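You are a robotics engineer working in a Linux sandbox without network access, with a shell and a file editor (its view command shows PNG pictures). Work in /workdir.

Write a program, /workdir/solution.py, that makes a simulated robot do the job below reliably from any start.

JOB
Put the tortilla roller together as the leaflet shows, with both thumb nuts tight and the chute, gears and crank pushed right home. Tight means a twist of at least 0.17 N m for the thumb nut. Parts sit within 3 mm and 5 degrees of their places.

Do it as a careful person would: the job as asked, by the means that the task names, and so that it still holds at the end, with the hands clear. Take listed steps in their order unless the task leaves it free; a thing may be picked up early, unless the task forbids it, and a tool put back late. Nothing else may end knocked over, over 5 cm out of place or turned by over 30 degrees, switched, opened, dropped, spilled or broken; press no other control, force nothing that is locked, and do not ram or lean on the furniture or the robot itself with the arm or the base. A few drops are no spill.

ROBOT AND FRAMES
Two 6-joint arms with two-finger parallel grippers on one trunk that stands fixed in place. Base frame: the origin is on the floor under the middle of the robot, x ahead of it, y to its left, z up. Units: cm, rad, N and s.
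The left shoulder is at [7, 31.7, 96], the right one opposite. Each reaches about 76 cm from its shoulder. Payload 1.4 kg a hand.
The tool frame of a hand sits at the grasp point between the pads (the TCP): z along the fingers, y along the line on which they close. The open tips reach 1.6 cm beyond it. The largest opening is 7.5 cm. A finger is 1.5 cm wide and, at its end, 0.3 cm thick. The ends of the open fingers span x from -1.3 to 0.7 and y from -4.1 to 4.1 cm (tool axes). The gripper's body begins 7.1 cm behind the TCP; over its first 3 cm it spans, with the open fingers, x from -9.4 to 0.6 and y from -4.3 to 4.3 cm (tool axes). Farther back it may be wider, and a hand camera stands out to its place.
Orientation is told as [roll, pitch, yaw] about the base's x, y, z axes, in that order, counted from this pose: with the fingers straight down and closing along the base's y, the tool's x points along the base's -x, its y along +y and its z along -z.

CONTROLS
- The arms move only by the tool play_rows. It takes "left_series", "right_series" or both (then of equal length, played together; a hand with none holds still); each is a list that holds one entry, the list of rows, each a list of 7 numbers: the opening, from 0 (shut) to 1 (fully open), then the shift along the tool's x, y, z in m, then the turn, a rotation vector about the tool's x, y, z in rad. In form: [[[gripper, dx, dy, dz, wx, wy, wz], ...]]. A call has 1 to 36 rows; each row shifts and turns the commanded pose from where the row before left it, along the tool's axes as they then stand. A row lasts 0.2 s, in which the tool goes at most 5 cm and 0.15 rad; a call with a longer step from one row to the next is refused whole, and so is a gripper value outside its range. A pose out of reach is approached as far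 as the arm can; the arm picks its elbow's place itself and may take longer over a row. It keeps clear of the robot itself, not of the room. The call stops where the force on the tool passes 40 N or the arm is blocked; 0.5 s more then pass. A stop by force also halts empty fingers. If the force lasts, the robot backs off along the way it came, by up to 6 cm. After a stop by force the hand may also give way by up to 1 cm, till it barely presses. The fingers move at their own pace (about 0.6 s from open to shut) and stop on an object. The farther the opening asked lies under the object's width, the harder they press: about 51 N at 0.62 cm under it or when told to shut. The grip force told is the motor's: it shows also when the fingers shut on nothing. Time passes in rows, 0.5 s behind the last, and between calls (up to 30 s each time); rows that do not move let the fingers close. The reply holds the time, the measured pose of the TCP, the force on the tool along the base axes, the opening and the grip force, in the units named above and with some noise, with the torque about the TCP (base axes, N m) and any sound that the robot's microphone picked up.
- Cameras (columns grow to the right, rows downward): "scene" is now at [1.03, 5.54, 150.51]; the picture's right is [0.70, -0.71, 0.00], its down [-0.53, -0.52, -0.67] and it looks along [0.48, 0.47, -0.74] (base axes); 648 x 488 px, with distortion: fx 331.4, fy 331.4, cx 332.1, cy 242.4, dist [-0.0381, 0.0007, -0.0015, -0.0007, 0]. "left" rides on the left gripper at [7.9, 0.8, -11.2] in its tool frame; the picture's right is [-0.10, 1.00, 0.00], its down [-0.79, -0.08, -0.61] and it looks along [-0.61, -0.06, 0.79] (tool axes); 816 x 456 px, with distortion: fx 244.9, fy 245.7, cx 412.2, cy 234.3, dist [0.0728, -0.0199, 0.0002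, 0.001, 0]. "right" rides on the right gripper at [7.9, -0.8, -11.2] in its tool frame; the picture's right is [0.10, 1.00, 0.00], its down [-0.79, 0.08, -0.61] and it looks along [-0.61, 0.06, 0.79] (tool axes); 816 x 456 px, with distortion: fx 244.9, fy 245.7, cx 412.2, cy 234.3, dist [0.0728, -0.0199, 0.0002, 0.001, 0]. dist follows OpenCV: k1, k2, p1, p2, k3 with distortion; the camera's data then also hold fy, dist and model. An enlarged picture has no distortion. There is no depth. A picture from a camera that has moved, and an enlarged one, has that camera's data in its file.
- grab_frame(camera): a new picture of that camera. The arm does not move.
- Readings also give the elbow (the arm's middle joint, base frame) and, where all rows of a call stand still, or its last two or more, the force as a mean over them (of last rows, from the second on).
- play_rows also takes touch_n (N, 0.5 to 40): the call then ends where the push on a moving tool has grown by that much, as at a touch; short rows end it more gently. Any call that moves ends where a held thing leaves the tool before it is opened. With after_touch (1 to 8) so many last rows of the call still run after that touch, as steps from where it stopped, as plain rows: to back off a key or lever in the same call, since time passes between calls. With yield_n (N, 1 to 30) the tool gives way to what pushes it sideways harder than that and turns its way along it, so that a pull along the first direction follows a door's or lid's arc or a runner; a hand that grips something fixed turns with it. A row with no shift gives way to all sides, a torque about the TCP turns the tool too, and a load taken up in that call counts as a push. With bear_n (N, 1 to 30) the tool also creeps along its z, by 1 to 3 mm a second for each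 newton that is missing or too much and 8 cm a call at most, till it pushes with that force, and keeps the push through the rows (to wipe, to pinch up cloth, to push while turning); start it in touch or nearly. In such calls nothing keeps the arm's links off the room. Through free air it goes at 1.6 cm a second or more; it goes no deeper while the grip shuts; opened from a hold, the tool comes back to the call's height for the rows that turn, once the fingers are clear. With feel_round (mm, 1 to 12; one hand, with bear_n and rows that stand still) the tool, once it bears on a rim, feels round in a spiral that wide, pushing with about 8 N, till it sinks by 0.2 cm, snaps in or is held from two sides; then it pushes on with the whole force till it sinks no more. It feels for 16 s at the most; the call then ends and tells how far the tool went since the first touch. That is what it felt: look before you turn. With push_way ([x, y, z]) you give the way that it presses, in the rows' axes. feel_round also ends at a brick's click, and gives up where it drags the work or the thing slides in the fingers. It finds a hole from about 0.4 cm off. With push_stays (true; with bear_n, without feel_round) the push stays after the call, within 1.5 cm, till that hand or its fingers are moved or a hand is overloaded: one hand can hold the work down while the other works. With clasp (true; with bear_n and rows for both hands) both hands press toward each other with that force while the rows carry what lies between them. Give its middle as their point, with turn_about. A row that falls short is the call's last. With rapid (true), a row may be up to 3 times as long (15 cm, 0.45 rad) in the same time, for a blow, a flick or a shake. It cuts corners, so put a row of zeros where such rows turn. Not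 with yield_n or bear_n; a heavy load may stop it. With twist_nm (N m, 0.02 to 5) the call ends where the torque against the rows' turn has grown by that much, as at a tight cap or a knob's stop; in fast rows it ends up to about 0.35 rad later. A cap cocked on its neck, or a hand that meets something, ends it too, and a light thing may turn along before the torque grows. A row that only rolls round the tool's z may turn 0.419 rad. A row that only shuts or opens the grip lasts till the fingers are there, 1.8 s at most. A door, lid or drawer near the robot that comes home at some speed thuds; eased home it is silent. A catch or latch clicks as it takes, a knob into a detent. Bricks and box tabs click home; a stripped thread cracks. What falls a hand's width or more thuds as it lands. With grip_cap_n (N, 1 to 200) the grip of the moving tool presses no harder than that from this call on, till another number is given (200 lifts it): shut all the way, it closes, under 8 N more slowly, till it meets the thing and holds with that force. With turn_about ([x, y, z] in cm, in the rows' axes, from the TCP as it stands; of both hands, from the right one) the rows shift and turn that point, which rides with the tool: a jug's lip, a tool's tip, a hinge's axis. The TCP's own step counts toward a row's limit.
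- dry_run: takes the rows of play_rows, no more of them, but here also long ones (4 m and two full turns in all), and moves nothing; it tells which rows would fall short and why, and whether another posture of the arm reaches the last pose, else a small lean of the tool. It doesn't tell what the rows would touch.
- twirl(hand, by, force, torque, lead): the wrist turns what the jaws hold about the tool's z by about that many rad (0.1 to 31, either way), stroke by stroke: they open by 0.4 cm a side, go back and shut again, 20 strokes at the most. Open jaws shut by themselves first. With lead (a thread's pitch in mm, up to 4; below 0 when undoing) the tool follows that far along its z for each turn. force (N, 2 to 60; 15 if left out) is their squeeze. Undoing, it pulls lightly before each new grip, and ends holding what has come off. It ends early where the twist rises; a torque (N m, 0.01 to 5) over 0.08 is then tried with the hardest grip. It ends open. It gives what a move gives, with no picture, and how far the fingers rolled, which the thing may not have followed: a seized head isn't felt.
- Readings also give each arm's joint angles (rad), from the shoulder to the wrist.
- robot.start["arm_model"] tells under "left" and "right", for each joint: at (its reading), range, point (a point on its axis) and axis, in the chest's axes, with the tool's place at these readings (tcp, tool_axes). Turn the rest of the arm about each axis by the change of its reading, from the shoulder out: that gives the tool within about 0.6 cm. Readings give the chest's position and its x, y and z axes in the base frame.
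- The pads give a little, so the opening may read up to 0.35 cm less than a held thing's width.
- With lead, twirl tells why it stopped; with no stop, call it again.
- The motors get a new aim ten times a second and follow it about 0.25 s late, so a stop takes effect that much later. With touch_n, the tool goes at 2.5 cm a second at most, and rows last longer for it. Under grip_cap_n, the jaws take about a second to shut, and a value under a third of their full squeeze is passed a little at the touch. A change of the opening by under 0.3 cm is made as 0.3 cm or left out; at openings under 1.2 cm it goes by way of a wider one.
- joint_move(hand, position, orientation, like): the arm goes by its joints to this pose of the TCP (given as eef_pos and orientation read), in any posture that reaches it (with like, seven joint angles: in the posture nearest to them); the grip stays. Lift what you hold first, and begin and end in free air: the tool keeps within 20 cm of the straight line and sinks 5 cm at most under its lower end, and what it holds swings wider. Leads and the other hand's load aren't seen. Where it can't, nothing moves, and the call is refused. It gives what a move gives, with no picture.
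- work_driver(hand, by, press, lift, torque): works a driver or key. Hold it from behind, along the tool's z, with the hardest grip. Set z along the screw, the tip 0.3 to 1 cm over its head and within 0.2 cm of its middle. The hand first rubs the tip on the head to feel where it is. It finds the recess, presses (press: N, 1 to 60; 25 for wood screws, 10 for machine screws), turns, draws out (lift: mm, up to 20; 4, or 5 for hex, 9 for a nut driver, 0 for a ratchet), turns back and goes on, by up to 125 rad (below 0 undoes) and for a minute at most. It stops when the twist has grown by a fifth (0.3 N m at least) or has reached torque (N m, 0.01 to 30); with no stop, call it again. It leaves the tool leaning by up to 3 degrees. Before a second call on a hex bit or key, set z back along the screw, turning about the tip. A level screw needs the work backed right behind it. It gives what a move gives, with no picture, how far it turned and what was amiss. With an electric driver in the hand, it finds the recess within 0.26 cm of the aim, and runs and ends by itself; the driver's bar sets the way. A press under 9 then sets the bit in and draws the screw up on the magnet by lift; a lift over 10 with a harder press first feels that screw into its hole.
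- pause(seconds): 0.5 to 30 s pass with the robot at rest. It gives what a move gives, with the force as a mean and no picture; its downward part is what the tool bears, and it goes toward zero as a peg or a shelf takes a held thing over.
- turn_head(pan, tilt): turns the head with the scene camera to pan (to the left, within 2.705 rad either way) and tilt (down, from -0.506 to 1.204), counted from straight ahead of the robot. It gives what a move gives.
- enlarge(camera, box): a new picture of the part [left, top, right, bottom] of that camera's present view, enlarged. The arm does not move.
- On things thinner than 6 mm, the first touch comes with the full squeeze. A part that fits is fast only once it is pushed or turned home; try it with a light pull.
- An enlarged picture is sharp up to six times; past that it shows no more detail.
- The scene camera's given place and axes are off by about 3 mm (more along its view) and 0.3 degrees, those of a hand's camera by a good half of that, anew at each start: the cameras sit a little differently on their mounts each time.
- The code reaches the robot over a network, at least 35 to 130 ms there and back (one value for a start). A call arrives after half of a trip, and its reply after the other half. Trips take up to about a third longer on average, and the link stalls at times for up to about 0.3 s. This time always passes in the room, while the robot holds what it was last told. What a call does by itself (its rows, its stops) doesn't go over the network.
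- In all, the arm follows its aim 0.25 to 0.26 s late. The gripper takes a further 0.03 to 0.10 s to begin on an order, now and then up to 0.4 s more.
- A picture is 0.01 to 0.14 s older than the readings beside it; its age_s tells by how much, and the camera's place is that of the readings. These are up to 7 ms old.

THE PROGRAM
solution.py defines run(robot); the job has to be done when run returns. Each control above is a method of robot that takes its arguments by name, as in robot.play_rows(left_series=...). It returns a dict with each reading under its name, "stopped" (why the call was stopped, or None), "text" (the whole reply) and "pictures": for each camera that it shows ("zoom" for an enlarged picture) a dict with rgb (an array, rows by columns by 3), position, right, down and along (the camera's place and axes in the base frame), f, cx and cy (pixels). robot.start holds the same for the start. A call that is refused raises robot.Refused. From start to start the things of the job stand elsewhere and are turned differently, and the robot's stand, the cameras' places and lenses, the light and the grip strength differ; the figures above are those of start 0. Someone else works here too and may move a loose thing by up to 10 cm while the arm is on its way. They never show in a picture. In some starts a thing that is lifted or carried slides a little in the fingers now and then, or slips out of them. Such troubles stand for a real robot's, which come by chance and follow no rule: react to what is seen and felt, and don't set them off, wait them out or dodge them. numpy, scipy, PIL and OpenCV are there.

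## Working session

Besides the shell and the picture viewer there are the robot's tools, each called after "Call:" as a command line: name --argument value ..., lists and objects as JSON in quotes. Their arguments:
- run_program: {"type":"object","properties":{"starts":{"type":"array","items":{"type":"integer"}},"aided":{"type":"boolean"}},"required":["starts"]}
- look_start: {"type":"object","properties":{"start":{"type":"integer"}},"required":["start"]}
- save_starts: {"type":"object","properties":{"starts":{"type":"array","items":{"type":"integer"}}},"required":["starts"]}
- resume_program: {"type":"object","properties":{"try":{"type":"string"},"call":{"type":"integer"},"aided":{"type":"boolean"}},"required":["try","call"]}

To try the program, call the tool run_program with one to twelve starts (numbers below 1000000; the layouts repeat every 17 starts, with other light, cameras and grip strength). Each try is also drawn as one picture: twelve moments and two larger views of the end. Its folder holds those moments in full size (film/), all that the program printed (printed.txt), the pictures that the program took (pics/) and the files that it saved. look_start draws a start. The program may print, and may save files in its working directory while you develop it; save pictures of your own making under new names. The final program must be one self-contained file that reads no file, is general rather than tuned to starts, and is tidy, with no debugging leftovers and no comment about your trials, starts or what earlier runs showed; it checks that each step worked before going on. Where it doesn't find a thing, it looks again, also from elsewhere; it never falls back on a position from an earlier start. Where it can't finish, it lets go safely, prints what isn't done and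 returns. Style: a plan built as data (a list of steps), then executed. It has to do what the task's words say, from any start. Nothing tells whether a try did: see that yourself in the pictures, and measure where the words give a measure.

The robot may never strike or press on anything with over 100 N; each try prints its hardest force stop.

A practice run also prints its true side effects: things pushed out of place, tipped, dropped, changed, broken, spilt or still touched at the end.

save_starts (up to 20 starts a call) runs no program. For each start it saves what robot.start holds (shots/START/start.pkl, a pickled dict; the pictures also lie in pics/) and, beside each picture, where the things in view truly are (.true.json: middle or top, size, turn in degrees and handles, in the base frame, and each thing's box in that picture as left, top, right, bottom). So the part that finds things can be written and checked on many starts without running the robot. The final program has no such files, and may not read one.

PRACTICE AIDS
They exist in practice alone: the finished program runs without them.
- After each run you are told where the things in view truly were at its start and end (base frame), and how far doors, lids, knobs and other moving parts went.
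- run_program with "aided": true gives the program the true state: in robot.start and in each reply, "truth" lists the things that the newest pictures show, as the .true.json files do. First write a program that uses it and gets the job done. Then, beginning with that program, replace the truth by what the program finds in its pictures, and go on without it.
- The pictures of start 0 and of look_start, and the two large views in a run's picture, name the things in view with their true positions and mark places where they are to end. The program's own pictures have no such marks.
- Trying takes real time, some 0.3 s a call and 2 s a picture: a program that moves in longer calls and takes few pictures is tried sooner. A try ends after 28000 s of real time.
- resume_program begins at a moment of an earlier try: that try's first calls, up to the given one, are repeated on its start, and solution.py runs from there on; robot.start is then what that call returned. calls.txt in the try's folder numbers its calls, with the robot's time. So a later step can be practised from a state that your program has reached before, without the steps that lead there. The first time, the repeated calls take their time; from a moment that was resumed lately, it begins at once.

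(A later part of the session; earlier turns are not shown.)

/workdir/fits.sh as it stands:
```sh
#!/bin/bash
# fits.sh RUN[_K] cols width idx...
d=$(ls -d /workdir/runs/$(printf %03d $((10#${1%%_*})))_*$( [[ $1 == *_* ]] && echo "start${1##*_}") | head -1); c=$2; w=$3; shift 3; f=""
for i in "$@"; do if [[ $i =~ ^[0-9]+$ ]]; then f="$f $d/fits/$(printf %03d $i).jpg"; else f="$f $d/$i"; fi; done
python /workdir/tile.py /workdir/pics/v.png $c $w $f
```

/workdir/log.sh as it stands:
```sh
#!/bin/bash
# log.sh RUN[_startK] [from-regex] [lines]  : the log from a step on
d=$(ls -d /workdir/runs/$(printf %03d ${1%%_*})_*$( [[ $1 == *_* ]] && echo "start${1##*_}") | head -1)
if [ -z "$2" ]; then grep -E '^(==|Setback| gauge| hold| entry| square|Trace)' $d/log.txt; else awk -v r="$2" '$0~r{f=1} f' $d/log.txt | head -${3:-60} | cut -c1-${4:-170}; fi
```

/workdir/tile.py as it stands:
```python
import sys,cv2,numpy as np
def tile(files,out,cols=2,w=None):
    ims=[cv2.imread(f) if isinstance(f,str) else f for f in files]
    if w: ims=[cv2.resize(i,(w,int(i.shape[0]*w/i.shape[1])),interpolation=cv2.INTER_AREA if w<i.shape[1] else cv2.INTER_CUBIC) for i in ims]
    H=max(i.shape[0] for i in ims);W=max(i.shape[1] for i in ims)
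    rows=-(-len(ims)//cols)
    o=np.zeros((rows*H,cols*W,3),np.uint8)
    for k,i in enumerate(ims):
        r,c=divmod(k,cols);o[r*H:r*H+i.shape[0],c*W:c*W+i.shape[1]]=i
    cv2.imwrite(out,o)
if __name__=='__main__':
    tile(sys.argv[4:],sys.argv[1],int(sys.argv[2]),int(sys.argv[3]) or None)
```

View /workdir/pics/v.png

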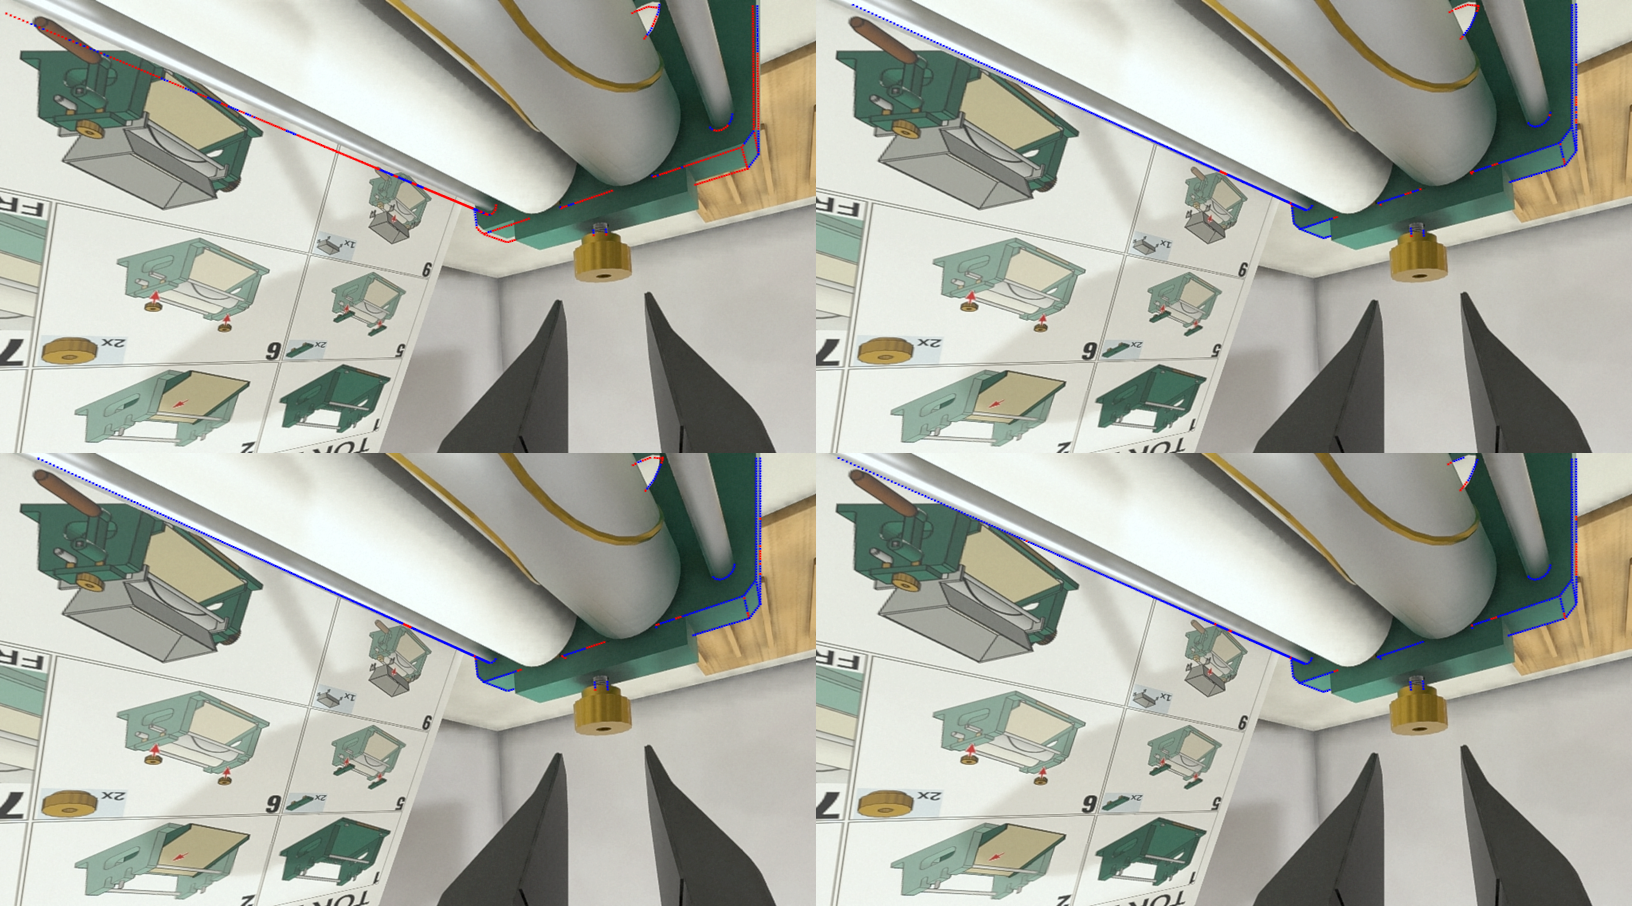

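```bash
cd /workdir; ./log.sh 53_34 | cut -c1-200 | head -100; ./log.sh 53_34 Traceback 30 200
```

```text
== find the frame (call 0, t=0, real 0)
== find the parts (call 5, t=9, real 16)
== learn where the hands truly are (call 21, t=56, real 149)
== clear the way for the chute (call 46, t=100, real 195)
 hold chute left cost=11.0 w=0.3 p=[15.6 -6.   4. ] z=[-0.12  0.13 -0.99] y=[-0.73 -0.69 -0.  ]
== set the chute on the base (call 46, t=100, real 203)
 hold chute left cost=11.0 w=0.3 p=[15.6 -6.   4. ] z=[-0.12  0.13 -0.99] y=[-0.73 -0.69 -0.  ]
 hold chute left cost=12.6 w=0.3 p=[14.6 -5.   3.9] z=[-0.21  0.27 -0.94] y=[-0.74 -0.68 -0.03]
 entry final=False cost=0.7 p=[-35.9  -5.5   4.1] z=[-0.3   0.17 -0.94] y=[-0.5  -0.87  0.  ]
Setback at "set the chute on the base": no chute is to be seen.
== set the chute on the base AFTER SETBACK (call 97, t=306, real 568)
Setback at "set the chute on the base": no chute is to be seen.
== set the chute on the base AFTER SETBACK (call 132, t=455, real 857)
 hold chute left cost=2.3 w=0.3 p=[-26.9   6.1   3.2] z=[-0.58  0.28 -0.77] y=[-0.46 -0.89  0.02]
 hold chute left cost=2.5 w=0.3 p=[-28.6   5.8   4.6] z=[-0.53  0.3  -0.79] y=[-0.52 -0.85  0.03]
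 hold chute left cost=1.6 w=0.3 p=[-27.5   5.1   4.3] z=[-0.41  0.22 -0.89] y=[-0.52 -0.85  0.03]
 hold chute left cost=2.2 w=0.3 p=[-27.1   5.7   4.4] z=[-0.41  0.18 -0.9 ] y=[-0.48 -0.87  0.05]
 entry final=True cost=0.0 p=[  6.6 -11.2   4.5] z=[-0.    0.5  -0.86] y=[-1.    0.    0.01]
 gauge base 5.36
== push the chute home (call 191, t=610, real 1097)
 gauge base 0.01
== lay the plain roller in the rear slots (call 201, t=631, real 1118)
 hold plain roller left cost=1.8 w=4.0 p=[-22.    9.4   3. ] z=[-0.02 -0.08 -1.  ] y=[ 0.05  1.   -0.08]
 hold plain roller left cost=2.1 w=4.0 p=[-22.3   9.5   3.3] z=[-0.02 -0.09 -1.  ] y=[ 0.06  0.99 -0.1 ]
 entry final=True cost=0.0 p=[-0.3  1.6 10.2] z=[ 0.    0.62 -0.78] y=[0.   0.78 0.62]
 gauge rear 0.06
== lay the forming roller in the front slots (call 227, t=666, real 1167)
 hold forming roller left cost=5.4 w=4.0 p=[-31.4  -8.9   2.9] z=[-0.01 -0.13 -0.99] y=[ 0.08  0.99 -0.13]
 hold forming roller left cost=5.3 w=4.0 p=[-31.4  -9.4   3.9] z=[-0.   -0.1  -0.99] y=[ 0.08  0.99 -0.1 ]
 entry final=True cost=1.8 p=[-0.1 -2.4 11.6] z=[ 0.    0.31 -0.95] y=[0.   0.95 0.31]
 gauge front 0.05
== put a bearing bar on the left wall (call 257, t=701, real 1217)
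 hold bar left cost=1.6 w=1.8 p=[  6.  -16.3   2.8] z=[ 0.17  0.04 -0.98] y=[-0.23  0.97  0.  ]
 hold bar left cost=1.8 w=1.8 p=[  5.7 -16.7   3. ] z=[ 0.17  0.03 -0.98] y=[-0.23  0.97 -0.01]
 entry final=True cost=0.0 p=[-7.8 -0.5 12.9] z=[ 0.01  0.17 -0.99] y=[-1.    0.   -0.01]
 gauge left wall -0.03
== put a bearing bar on the right wall (call 284, t=739, real 1258)
 hold bar left cost=1.7 w=1.8 p=[ 16.7 -19.1   2.8] z=[ 0.02  0.17 -0.98] y=[-0.99  0.12 -0.  ]
 hold bar left cost=1.8 w=1.8 p=[ 16.6 -19.2   2.7] z=[ 0.02  0.18 -0.98] y=[-0.99  0.12 -0.  ]
 entry final=True cost=0.0 p=[ 7.8 -0.2 12.9] z=[ 0.01  0.17 -0.98] y=[-1.    0.   -0.01]
 gauge right wall 0.05
== start a thumb nut on the left stud (call 306, t=771, real 1293)
 hold nut left cost=1.2 w=2.3 p=[-13.8  -2.8   1.9] z=[ 0.54  0.19 -0.82] y=[-0.34  0.94 -0.  ]
 hold nut left cost=2.1 w=2.3 p=[-13.7  -2.8   1.9] z=[ 0.52  0.23 -0.82] y=[-0.41  0.91  0.  ]
Setback at "start a thumb nut on the left stud": the hand met something on its way to the nut.
== start a thumb nut on the left stud AFTER SETBACK (call 314, t=785, real 1310)
 hold nut left cost=1.3 w=2.3 p=[-13.7  -2.6   2. ] z=[ 0.57  0.   -0.82] y=[ 0.01 -1.    0.  ]
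 hold nut left cost=2.5 w=2.3 p=[-13.7  -2.6   2.1] z=[ 0.57  0.05 -0.82] y=[ 0.1 -1.   0. ]
 entry final=True cost=0.0 p=[-7.2 -0.5 15.3] z=[-0.46  0.38 -0.8 ] y=[0.63 0.77 0.  ]
 gauge left stud 0.57
== tighten the left thumb nut (call 370, t=898, real 1453)
 gauge left stud -0.01
== start a thumb nut on the right stud (call 447, t=1050, real 1618)
 hold nut left cost=1.3 w=2.3 p=[ -4.6 -21.    2. ] z=[-0.44  0.47 -0.77] y=[0.73 0.68 0.  ]
 hold nut left cost=1.9 w=2.3 p=[ -4.5 -20.9   2. ] z=[-0.46  0.45 -0.76] y=[ 0.7   0.71 -0.01]
 entry final=True cost=0.0 p=[ 8.1 -0.5 14.8] z=[-0.29  0.55 -0.78] y=[0.87 0.5  0.03]
Setback at "start a thumb nut on the right stud": the left arm was stopped: stopped in row 8 (left hand): the held thing left the tool; the commanded pose is now the measured one.
== start a thumb nut on the right stud AFTER SETBACK (call 458, t=1069, real 1638)
 hold nut right cost=15.2 w=2.3 p=[ 14.8 -24.6   1.7] z=[-0.17  0.02 -0.98] y=[0.13 0.99 0.  ]
 hold nut right cost=17.3 w=2.3 p=[ 14.9 -24.6   1.4] z=[-0.15 -0.01 -0.99] y=[-0.02  1.   -0.  ]
Setback at "start a thumb nut on the right stud": the nut is not where it was.
== start a thumb nut on the right stud AFTER SETBACK (call 497, t=1167, real 1768)
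 hold nut right cost=15.2 w=2.3 p=[ 14.5 -24.6   1.7] z=[ 0.16  0.06 -0.98] y=[ 0.37 -0.93 -0.  ]
 hold nut right cost=15.4 w=2.3 p=[ 14.7 -24.6   1.8] z=[ 0.16  0.06 -0.99] y=[ 0.36 -0.93  0.  ]
 entry final=False cost=3.7 p=[ 12.  -20.    1.2] z=[-0.02  0.98 -0.17] y=[-0.98  0.01  0.18]
 hold nut left cost=1.6 w=2.3 p=[ 12.2 -18.6   2.3] z=[-0.17 -0.17 -0.97] y=[-0.98  0.    0.17]
 hold nut left cost=2.7 w=2.3 p=[ 12.2 -18.9   2.3] z=[-0.04 -0.18 -0.98] y=[-1.   -0.01  0.05]
 entry final=True cost=0.0 p=[ 7.6 -1.1 14.1] z=[ 0.18  0.97 -0.17] y=[-0.98  0.18  0.01]
Setback at "start a thumb nut on the right stud": the nut has slipped.
== start a thumb nut on the right stud AFTER SETBACK (call 564, t=1330, real 1951)
 entry final=False cost=0.7 p=[ 39.8 -16.1   1.2] z=[ 0.18  0.97 -0.17] y=[-0.98  0.18  0.01]
Setback at "start a thumb nut on the right stud": the left arm was stopped: stopped in row 5 (left hand): the force on the tool passed its limit at 49 N (the readings are from after the stop); the com
== end (call 565, t=1336, real 1959)
 entry final=False cost=0.7 p=[ 39.8 -16.1   1.2] z=[ 0.18  0.97 -0.17] y=[-0.98  0.18  0.01]
Traceback (most recent call last):
Traceback (most recent call last):
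  File "/workdir/dev/full.py", line 74, in run
    snapshot(room,'end'); free_the_hands(room)
                          ~~~~~~~~~~~~~~^^^^^^
  File "/workdir/dev/_all.py", line 2504, in free_the_hands
    put_down(carry, Planner(room, carry.part).entry(carry, rest_first=True))
    ~~~~~~~~^^^^^^^^^^^^^^^^^^^^^^^^^^^^^^^^^^^^^^^^^^^^^^^^^^^^^^^^^^^^^^^^
  File "/workdir/dev/_all.py", line 1745, in put_down
    carry.bring(entry.poses[0])
    ~~~~~~~~~~~^^^^^^^^^^^^^^^^
  File "/workdir/dev/_all.py", line 1614, in bring
    travel(self.room, self.arm, angles_for(self.arm.side, self.tool_for(pose)), 2.5)
    ~~~~~~^^^^^^^^^^^^^^^^^^^^^^^^^^^^^^^^^^^^^^^^^^^^^^^^^^^^^^^^^^^^^^^^^^^^^^^^^^
  File "/workdir/dev/_all.py", line 1406, in travel
    raise Trouble(f'the {arm.name} arm was stopped: {stopped}')
lib.Trouble: the left arm was stopped: stopped in row 5 (left hand): the force on the tool passed its limit at 41 N (the readings are from after the stop); the commanded pose is now the measured one
{'turn_head': 1, 'n_turn_head': 1, 'grab_frame': 1, 'n_grab_frame': 1, 'play_rows': 804, 'n_play_rows': 280, 'enlarge': 265, 'n_enlarge': 284} cpu 602
```

```bash
cd /workdir; ./log.sh 53_34 'AFTER SETBACK .call 497' 400 170 | grep -v 'fit#.*\(gear\|crank\|hopper\|other\)' | tail -62
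```

```text
   fit#334 nut m=0.76 w=0.74 n=417 d=[-0.16 -0.29 -0.02] [0.1 0.7 0.6] 0.2s
   fit#335 nut m=0.81 w=0.80 n=445 d=[-0.15 -0.3  -0.03] [-0.8 -0.2  0.3] 0.1s
   fit#336 nut m=0.81 w=0.80 n=447 d=[-0.15 -0.3  -0.02] [3.3 4.  0.3] 0.1s
 hold nut left cost=2.7 w=2.3 p=[ 12.2 -18.9   2.3] z=[-0.04 -0.18 -0.98] y=[-1.   -0.01  0.05]
   call547 left {} p=[39.26, 19.1, 77.97] f=[1.2, -0.9, -1.0] tq=[0.0, 0.03, 0.02] o=3.5 g=0.0  
   fit#337 nut m=0.75 w=0.74 n=456 d=[ 0.09 -0.09  0.01] [-1.7 -1.5 -0.3] 0.2s
   fit#338 nut m=0.75 w=0.74 n=456 d=[ 0.09 -0.09  0.01] [ 2.7  3.  -0.3] 0.0s
   fit#339 nut m=0.75 w=0.74 n=457 d=[ 0.09 -0.09  0.01] [-6.  -5.8 -0.1] 0.0s
   call549 left {'touch_n': 20} p=[39.07, 18.59, 76.27] f=[-1.0, 0.5, 1.2] tq=[0.05, 0.04, 0.03] o=3.5 g=0.0  
   call550 left {} p=[38.97, 18.6, 76.09] f=[0.4, -0.3, 0.4] tq=[-0.01, 0.03, 0.04] o=3.5 g=0.0  
   call551 left {} p=[39.04, 18.59, 76.12] f=[-0.8, 0.0, 0.9] tq=[0.02, -0.01, 0.0] o=2.24 g=50.3  
  grip 2.24
   call552 left {} p=[38.96, 18.53, 77.53] f=[-0.6, 0.5, -1.4] tq=[-0.03, 0.0, -0.01] o=2.24 g=51.2  
   fit#340 nut m=0.73 w=0.62 n=373 d=[-0.04 -0.03  0.03] [0.3 0.4 0.3] 0.1s
 entry final=True cost=0.0 p=[ 7.6 -1.1 14.1] z=[ 0.18  0.97 -0.17] y=[-0.98  0.18  0.01]
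   call554 left {} p=[48.14, 34.72, 89.75] f=[-0.7, -1.1, 1.5] tq=[0.0, 0.05, -0.04] o=2.24 g=51.6  
   fit#341 frame m=0.85 w=0.82 n=646 d=[ 0.16 -0.01 -0.16] [ 0.  -0.1 -0.1] 0.1s
   fit#342 nut m=0.83 w=0.77 n=85 d=[ 0.02 -0.02 -0.  ] [ 0.8 -0.9 -0. ] 0.0s
  at [ 7.49 -0.12 14.82] [ 0.2  0.8 80.2] True
   call556 left {} p=[48.43, 34.41, 89.6] f=[-1.7, 0.5, 1.5] tq=[-0.01, 0.04, 0.03] o=2.24 g=51.0  
   fit#343 frame m=0.86 w=0.82 n=671 d=[ 0.04 -0.07 -0.03] [ 0.1 -0.1  0.1] 0.1s
   fit#344 nut m=0.85 w=0.78 n=85 d=[ 0.02 -0.02 -0.  ] [ 0.6 -0.6  0. ] 0.0s
  at [ 7.73  0.02 14.69] [ 0.1 -0.2 80.1] True
   call558 left {} p=[48.5, 34.33, 88.71] f=[-0.5, 0.6, 1.9] tq=[0.0, 0.05, 0.03] o=2.24 g=50.7  
   fit#345 frame m=0.80 w=0.72 n=634 d=[-0.02  0.06  0.02] [ 0.1 -0.3  0.1] 0.1s
   fit#346 nut m=0.83 w=0.75 n=79 d=[ 0.02 -0.   -0.02] [-0.4  0.3  0. ] 0.0s
  at [ 7.97 -0.05 13.74] [-0.2  0.3 79.4] True
   call560 left {} p=[48.41, 34.51, 87.77] f=[-0.3, -0.4, 0.5] tq=[-0.13, 0.14, -0.02] o=2.24 g=50.8  
   fit#347 frame m=0.75 w=0.64 n=625 d=[ 0.01  0.05 -0.07] [ 0.1 -0.2  0. ] 0.2s
   fit#348 nut m=0.75 w=0.60 n=49 d=[ 0.02  0.01 -0.03] [ 0.3  0.4 -0. ] 0.0s
  at [ 7.8  -0.01 12.86] [-0.1  0.1 80.3] True
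   call562 left {} p=[48.18, 35.38, 87.72] f=[7.3, -1.0, -2.2] tq=[-0.05, 0.17, 0.02] o=2.24 g=50.6  
   fit#349 frame m=0.76 w=0.56 n=396 d=[0.24 0.03 0.02] [ 0.2 -0.2 -0.3] 0.2s
   fit#350 nut m=0.15 w=0.06 n=53 d=[ 0.   -0.04 -0.02] [-0.   0.1 -0. ] 0.0s
   fit#351 nut m=0.21 w=0.05 n=159 d=[ 0.04  0.09 -0.44] [2.7 1.1 0.8] 0.1s
   fit#352 nut m=0.17 w=0.11 n=404 d=[-0.77  0.15  0.82] [-5.7 -2.1  5.3] 0.1s
   fit#353 nut m=0.15 w=0.11 n=238 d=[-0.21  0.06 -0.08] [-2.2 -2.   3.9] 0.1s
Setback at "start a thumb nut on the right stud": the nut has slipped.
== start a thumb nut on the right stud AFTER SETBACK (call 564, t=1330, real 1951)
 entry final=False cost=0.7 p=[ 39.8 -16.1   1.2] z=[ 0.18  0.97 -0.17] y=[-0.98  0.18  0.01]
   call565 left {} p=[48.69, 34.99, 87.77] f=[-7.4, 0.4, 2.8] tq=[0.01, -0.05, 0.0] o=2.24 g=50.8 stopped in row 5 (left hand): the force on the tool passed its limit a 
Setback at "start a thumb nut on the right stud": the left arm was stopped: stopped in row 5 (left hand): the force on the tool passed its limit at 49 N (the readings are
== end (call 565, t=1336, real 1959)
 entry final=False cost=0.7 p=[ 39.8 -16.1   1.2] z=[ 0.18  0.97 -0.17] y=[-0.98  0.18  0.01]
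   call566 left {} p=[48.81, 35.0, 87.87] f=[-7.1, -1.2, 3.8] tq=[-0.02, -0.14, 0.1] o=2.24 g=50.9 stopped in row 5 (left hand): the force on the tool passed its limit a 
Traceback (most recent call last):
  File "/workdir/dev/full.py", line 74, in run
    snapshot(room,'end'); free_the_hands(room)
                          ~~~~~~~~~~~~~~^^^^^^
  File "/workdir/dev/_all.py", line 2504, in free_the_hands
    put_down(carry, Planner(room, carry.part).entry(carry, rest_first=True))
    ~~~~~~~~^^^^^^^^^^^^^^^^^^^^^^^^^^^^^^^^^^^^^^^^^^^^^^^^^^^^^^^^^^^^^^^^
  File "/workdir/dev/_all.py", line 1745, in put_down
    carry.bring(entry.poses[0])
    ~~~~~~~~~~~^^^^^^^^^^^^^^^^
  File "/workdir/dev/_all.py", line 1614, in bring
    travel(self.room, self.arm, angles_for(self.arm.side, self.tool_for(pose)), 2.5)
    ~~~~~~^^^^^^^^^^^^^^^^^^^^^^^^^^^^^^^^^^^^^^^^^^^^^^^^^^^^^^^^^^^^^^^^^^^^^^^^^^
  File "/workdir/dev/_all.py", line 1406, in travel
    raise Trouble(f'the {arm.name} arm was stopped: {stopped}')
lib.Trouble: the left arm was stopped: stopped in row 5 (left hand): the force on the tool passed its limit at 41 N (the readings are from after the stop); the commanded 
{'turn_head': 1, 'n_turn_head': 1, 'grab_frame': 1, 'n_grab_frame': 1, 'play_rows': 804, 'n_play_rows': 280, 'enlarge': 265, 'n_enlarge': 284} cpu 602
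```

```bash
cd /workdir; ./log.sh 53_34 '== set the chute' 70 170 | head -60; ls runs/053_start34/map*
```

```text
== set the chute on the base (call 46, t=100, real 203)
 hold chute left cost=11.0 w=0.3 p=[15.6 -6.   4. ] z=[-0.12  0.13 -0.99] y=[-0.73 -0.69 -0.  ]
   call47 right {} p=[18.66, -37.26, 102.23] f=[-1.6, 0.3, -2.5] tq=[0.01, -0.06, 0.05] o=7.5 g=0.0  
   call48 left {} p=[50.55, 24.48, 82.04] f=[1.9, -1.3, 0.8] tq=[-0.01, 0.05, -0.04] o=3.26 g=0.1  
   fit#14 frame m=0.70 w=0.63 n=268 d=[-0.23  0.16  0.04] [0.5 0.4 0.6] 0.2s
   fit#15 chute m=0.83 w=0.75 n=501 d=[ 0.13  0.06 -0.25] [-0.  -1.9 -0.7] 0.2s
 hold chute left cost=12.6 w=0.3 p=[14.6 -5.   3.9] z=[-0.21  0.27 -0.94] y=[-0.74 -0.68 -0.03]
   call51 left {} p=[50.6, 26.4, 79.82] f=[0.6, 0.6, 1.2] tq=[-0.03, -0.03, -0.03] o=1.46 g=0.1  
   fit#16 chute m=0.76 w=0.67 n=514 d=[-0.01 -0.16 -0.26] [ 0.1 -0.9 -0.8] 0.1s
   call53 left {'touch_n': 20} p=[50.58, 26.93, 77.95] f=[0.2, -3.3, 7.4] tq=[0.69, 0.27, 0.16] o=1.45 g=0.0  
   call54 left {} p=[50.79, 26.99, 77.69] f=[-3.1, -1.9, 5.6] tq=[0.43, 0.05, 0.09] o=1.45 g=0.0  
   call55 left {} p=[50.64, 27.01, 77.7] f=[0.0, -3.9, 11.5] tq=[0.21, 0.13, 0.11] o=0.25 g=51.2  
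  grip 0.25
   call56 left {} p=[50.45, 27.07, 78.5] f=[-1.4, -0.1, -1.7] tq=[0.03, 0.06, -0.04] o=0.25 g=50.9  
   fit#17 chute m=0.82 w=0.77 n=477 d=[0.02 0.15 0.29] [-0.2  0.  -0.1] 0.1s
 entry final=False cost=0.7 p=[-35.9  -5.5   4.1] z=[-0.3   0.17 -0.94] y=[-0.5  -0.87  0.  ]
   call58 left {} p=[14.56, 62.81, 81.5] f=[1.2, 1.3, 4.0] tq=[-0.32, 0.04, 0.06] o=0.26 g=50.9  
   fit#18 chute m=0.41 w=0.30 n=509 d=[ 0.1   0.12 -0.39] [-8.1 -4.4 -1.4] 0.1s
   fit#19 chute m=0.82 w=0.73 n=482 d=[ 0.02 -0.12 -0.29] [-14.6  -3.6   0.1] 0.2s
   call60 left {'touch_n': 12} p=[14.83, 63.27, 79.77] f=[1.0, 1.8, 5.1] tq=[-0.26, 0.06, 0.05] o=0.25 g=50.8 stopped in row 9 (left hand): the force on the tool changed 
  let go [-34.08   1.49   1.15] [-10.9  -6.7  60.7]
   call61 left {} p=[14.84, 63.29, 79.8] f=[0.7, -0.2, -0.5] tq=[0.02, 0.03, 0.01] o=0.9 g=0.0  
   call62 left {} p=[15.06, 62.01, 82.41] f=[0.2, 2.5, -0.9] tq=[0.01, -0.04, 0.01] o=0.9 g=0.0  
   call63 left {} p=[21.29, 67.16, 106.32] f=[-2.2, -2.6, -1.5] tq=[0.05, 0.02, 0.01] o=0.9 g=0.0  
   fit#20 frame m=0.80 w=0.80 n=983 d=[-0.32  0.03 -0.14] [-0.2  0.5  2.4] 0.2s
   ends 0.04
   ends 0.53
   call71 left {} p=[43.64, 17.6, 105.98] f=[-3.7, 0.7, -2.6] tq=[0.04, -0.04, 0.0] o=0.9 g=0.1  
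   fit#21 frame m=0.78 w=0.77 n=639 d=[ 0.02  0.02 -0.03] [ 0.  0. -0.] 0.2s
   call79 left {} p=[48.81, 50.75, 90.95] f=[-3.0, -2.1, 0.1] tq=[0.01, -0.02, 0.02] o=7.46 g=0.1  
   fit#22 frame m=0.74 w=0.66 n=843 d=[-0.14  0.02  0.01] [-0.7 -0.1 -0.1] 0.2s
   call82 left {} p=[33.63, 64.16, 91.18] f=[-3.5, -3.2, -1.6] tq=[0.02, -0.04, -0.03] o=7.46 g=0.0  
   fit#23 frame m=0.78 w=0.77 n=409 d=[-0.09  0.26 -0.03] [ 0.5 -0.1  0.1] 0.2s
   call85 left {} p=[62.56, 29.24, 95.12] f=[6.9, 0.5, 1.8] tq=[-0.01, 0.02, -0.02] o=7.46 g=0.1  
   fit#24 frame m=0.76 w=0.73 n=835 d=[-0.12 -0.12  0.25] [0.3 0.1 0.5] 0.2s
   call88 left {} p=[36.16, 31.83, 91.54] f=[2.8, 0.5, 0.7] tq=[-0.04, 0.02, 0.04] o=7.46 g=0.0  
   fit#25 frame m=0.79 w=0.77 n=685 d=[0.06 0.01 0.02] [-0.  -0.1  0.2] 0.2s
   call91 left {} p=[20.52, 46.06, 91.15] f=[1.9, 0.6, 0.6] tq=[-0.05, 0.01, 0.06] o=7.46 g=0.1  
   fit#26 frame m=0.81 w=0.78 n=427 d=[-0.07  0.22  0.01] [0.5 0.1 0. ] 0.2s
   call94 left {} p=[49.68, 19.46, 90.64] f=[2.1, -0.1, 0.5] tq=[-0.01, 0.01, 0.03] o=7.46 g=0.1  
   fit#27 frame m=0.79 w=0.66 n=980 d=[-0.13 -0.29 -0.4 ] [-1.2  0.7 -0. ] 0.2s
   call97 left {} p=[16.0, 42.53, 102.49] f=[1.1, 0.1, 0.6] tq=[-0.04, -0.01, -0.03] o=7.46 g=0.0  
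Setback at "set the chute on the base": no chute is to be seen.
== set the chute on the base AFTER SETBACK (call 97, t=306, real 568)
   call98 left {} p=[20.68, 67.23, 106.36] f=[-0.2, -0.4, 1.1] tq=[-0.02, 0.04, 0.02] o=7.46 g=0.1  
   fit#28 frame m=0.79 w=0.79 n=984 d=[-0.01 -0.    0.01] [-0. -0.  0.] 0.2s
   ends 0.05
   ends 0.54
   call106 left {} p=[38.94, 7.43, 105.89] f=[1.0, -1.3, -0.8] tq=[-0.04, 0.01, -0.04] o=7.46 g=0.1  
   fit#29 frame m=0.63 w=0.58 n=211 d=[ 0.35 -0.04  0.11] [ 0.2 -0.5 -2.4] 0.1s
   call114 left {} p=[48.68, 50.94, 91.13] f=[-4.0, -1.7, -1.1] tq=[0.04, -0.03, 0.03] o=7.46 g=0.0  
   fit#30 frame m=0.74 w=0.67 n=837 d=[-0.09 -0.09 -0.02] [-0.7  0.1 -0.2] 0.1s
   call117 left {} p=[33.56, 63.97, 91.03] f=[-1.5, -2.4, -0.9] tq=[0.02, -0.02, -0.07] o=7.46 g=0.1  
   fit#31 frame m=0.79 w=0.77 n=394 d=[-0.02  0.26 -0.05] [ 0.5 -0.1  0.2] 0.2s
   call120 left {} p=[60.71, 36.84, 95.08] f=[-4.0, 0.2, -1.0] tq=[0.01, 0.0, 0.02] o=7.46 g=0.0  
   fit#32 frame m=0.85 w=0.84 n=1034 d=[-0.15 -0.07 -0.17] [-0.8  0.2 -0.1] 0.1s
   call123 left {} p=[34.11, 33.54, 91.38] f=[3.1, -0.2, 0.4] tq=[0.01, -0.03, -0.06] o=7.46 g=0.1  
   fit#33 frame m=0.77 w=0.74 n=813 d=[-0.01  0.03 -0.04] [-0.3 -0.4  0. ] 0.2s
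   call126 left {} p=[20.45, 46.22, 91.13] f=[2.4, 1.0, 0.7] tq=[-0.01, 0.01, -0.01] o=7.46 g=0.0  
   fit#34 frame m=0.81 w=0.77 n=424 d=[-0.11  0.25 -0.05] [ 0.7  0.3 -0.1] 0.2s
runs/053_start34/map105.jpg
runs/053_start34/map113.jpg
runs/053_start34/map116.jpg
runs/053_start34/map119.jpg
runs/053_start34/map12.jpg
runs/053_start34/map122.jpg
runs/053_start34/map125.jpg
runs/053_start34/map128.jpg
runs/053_start34/map131.jpg
runs/053_start34/map140.jpg
runs/053_start34/map148.jpg
runs/053_start34/map151.jpg
runs/053_start34/map154.jpg
runs/053_start34/map157.jpg
runs/053_start34/map160.jpg
runs/053_start34/map163.jpg
runs/053_start34/map20.jpg
runs/053_start34/map323.jpg
runs/053_start34/map331.jpg
runs/053_start34/map334.jpg
runs/053_start34/map337.jpg
runs/053_start34/map340.jpg
runs/053_start34/map343.jpg
runs/053_start34/map346.jpg
runs/053_start34/map469.jpg
runs/053_start34/map477.jpg
runs/053_start34/map480.jpg
runs/053_start34/map483.jpg
runs/053_start34/map486.jpg
runs/053_start34/map489.jpg
runs/053_start34/map492.jpg
runs/053_start34/map506.jpg
runs/053_start34/map514.jpg
runs/053_start34/map517.jpg
runs/053_start34/map520.jpg
runs/053_start34/map523.jpg
runs/053_start34/map526.jpg
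runs/053_start34/map529.jpg
runs/053_start34/map70.jpg
runs/053_start34/map78.jpg
runs/053_start34/map81.jpg
runs/053_start34/map84.jpg
runs/053_start34/map87.jpg
runs/053_start34/map90.jpg
runs/053_start34/map93.jpg
runs/053_start34/map96.jpg
```

```bash
cd /workdir; ./fits.sh 53_34 2 700 map70.jpg map78.jpg map93.jpg map163.jpg
```

```text
(no output)
```

View /workdir/pics/v.png

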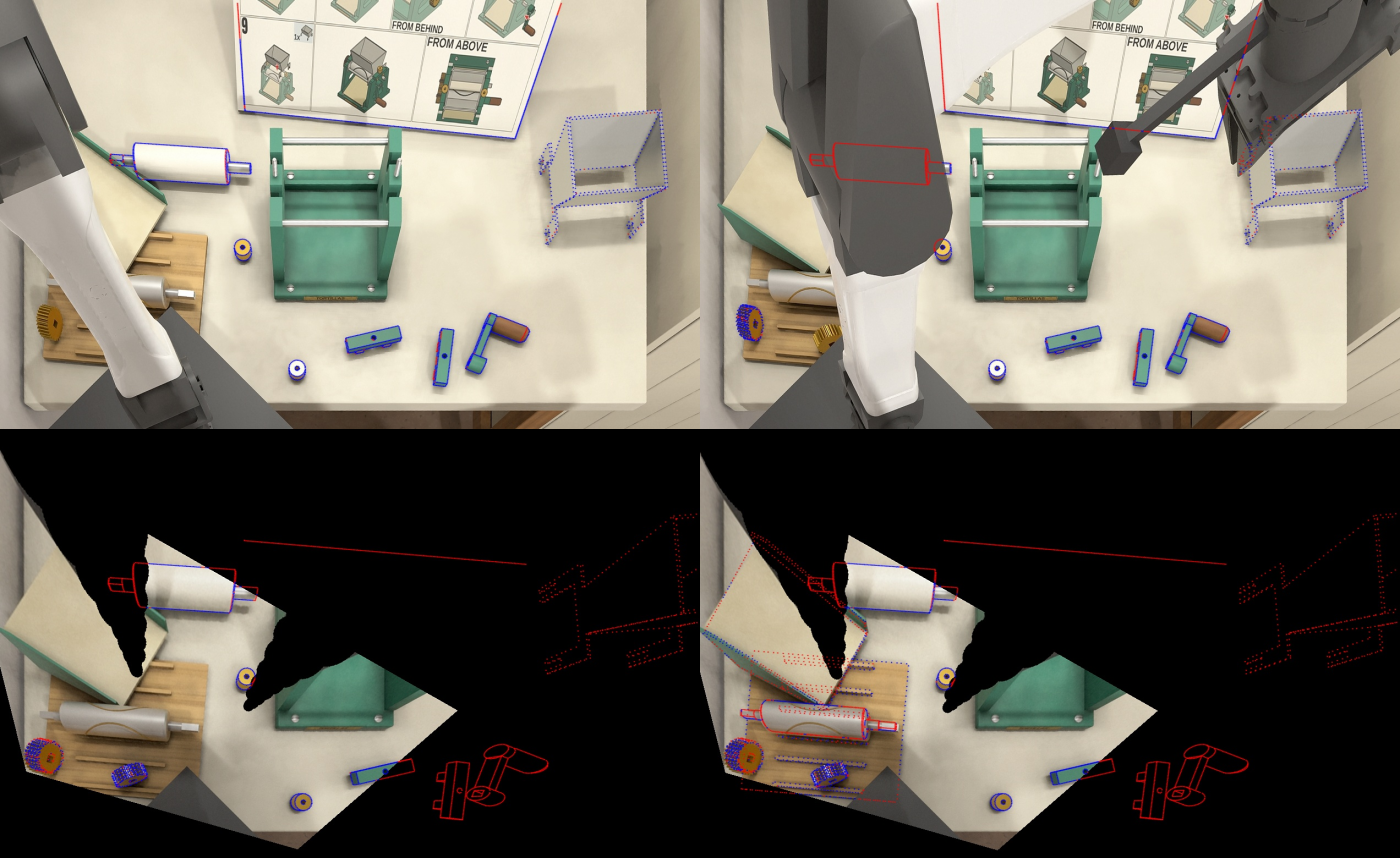

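```bash
cd /workdir; ./fits.sh 53_34 2 700 map12.jpg map20.jpg map323.jpg map469.jpg
```

```text
(no output)
```

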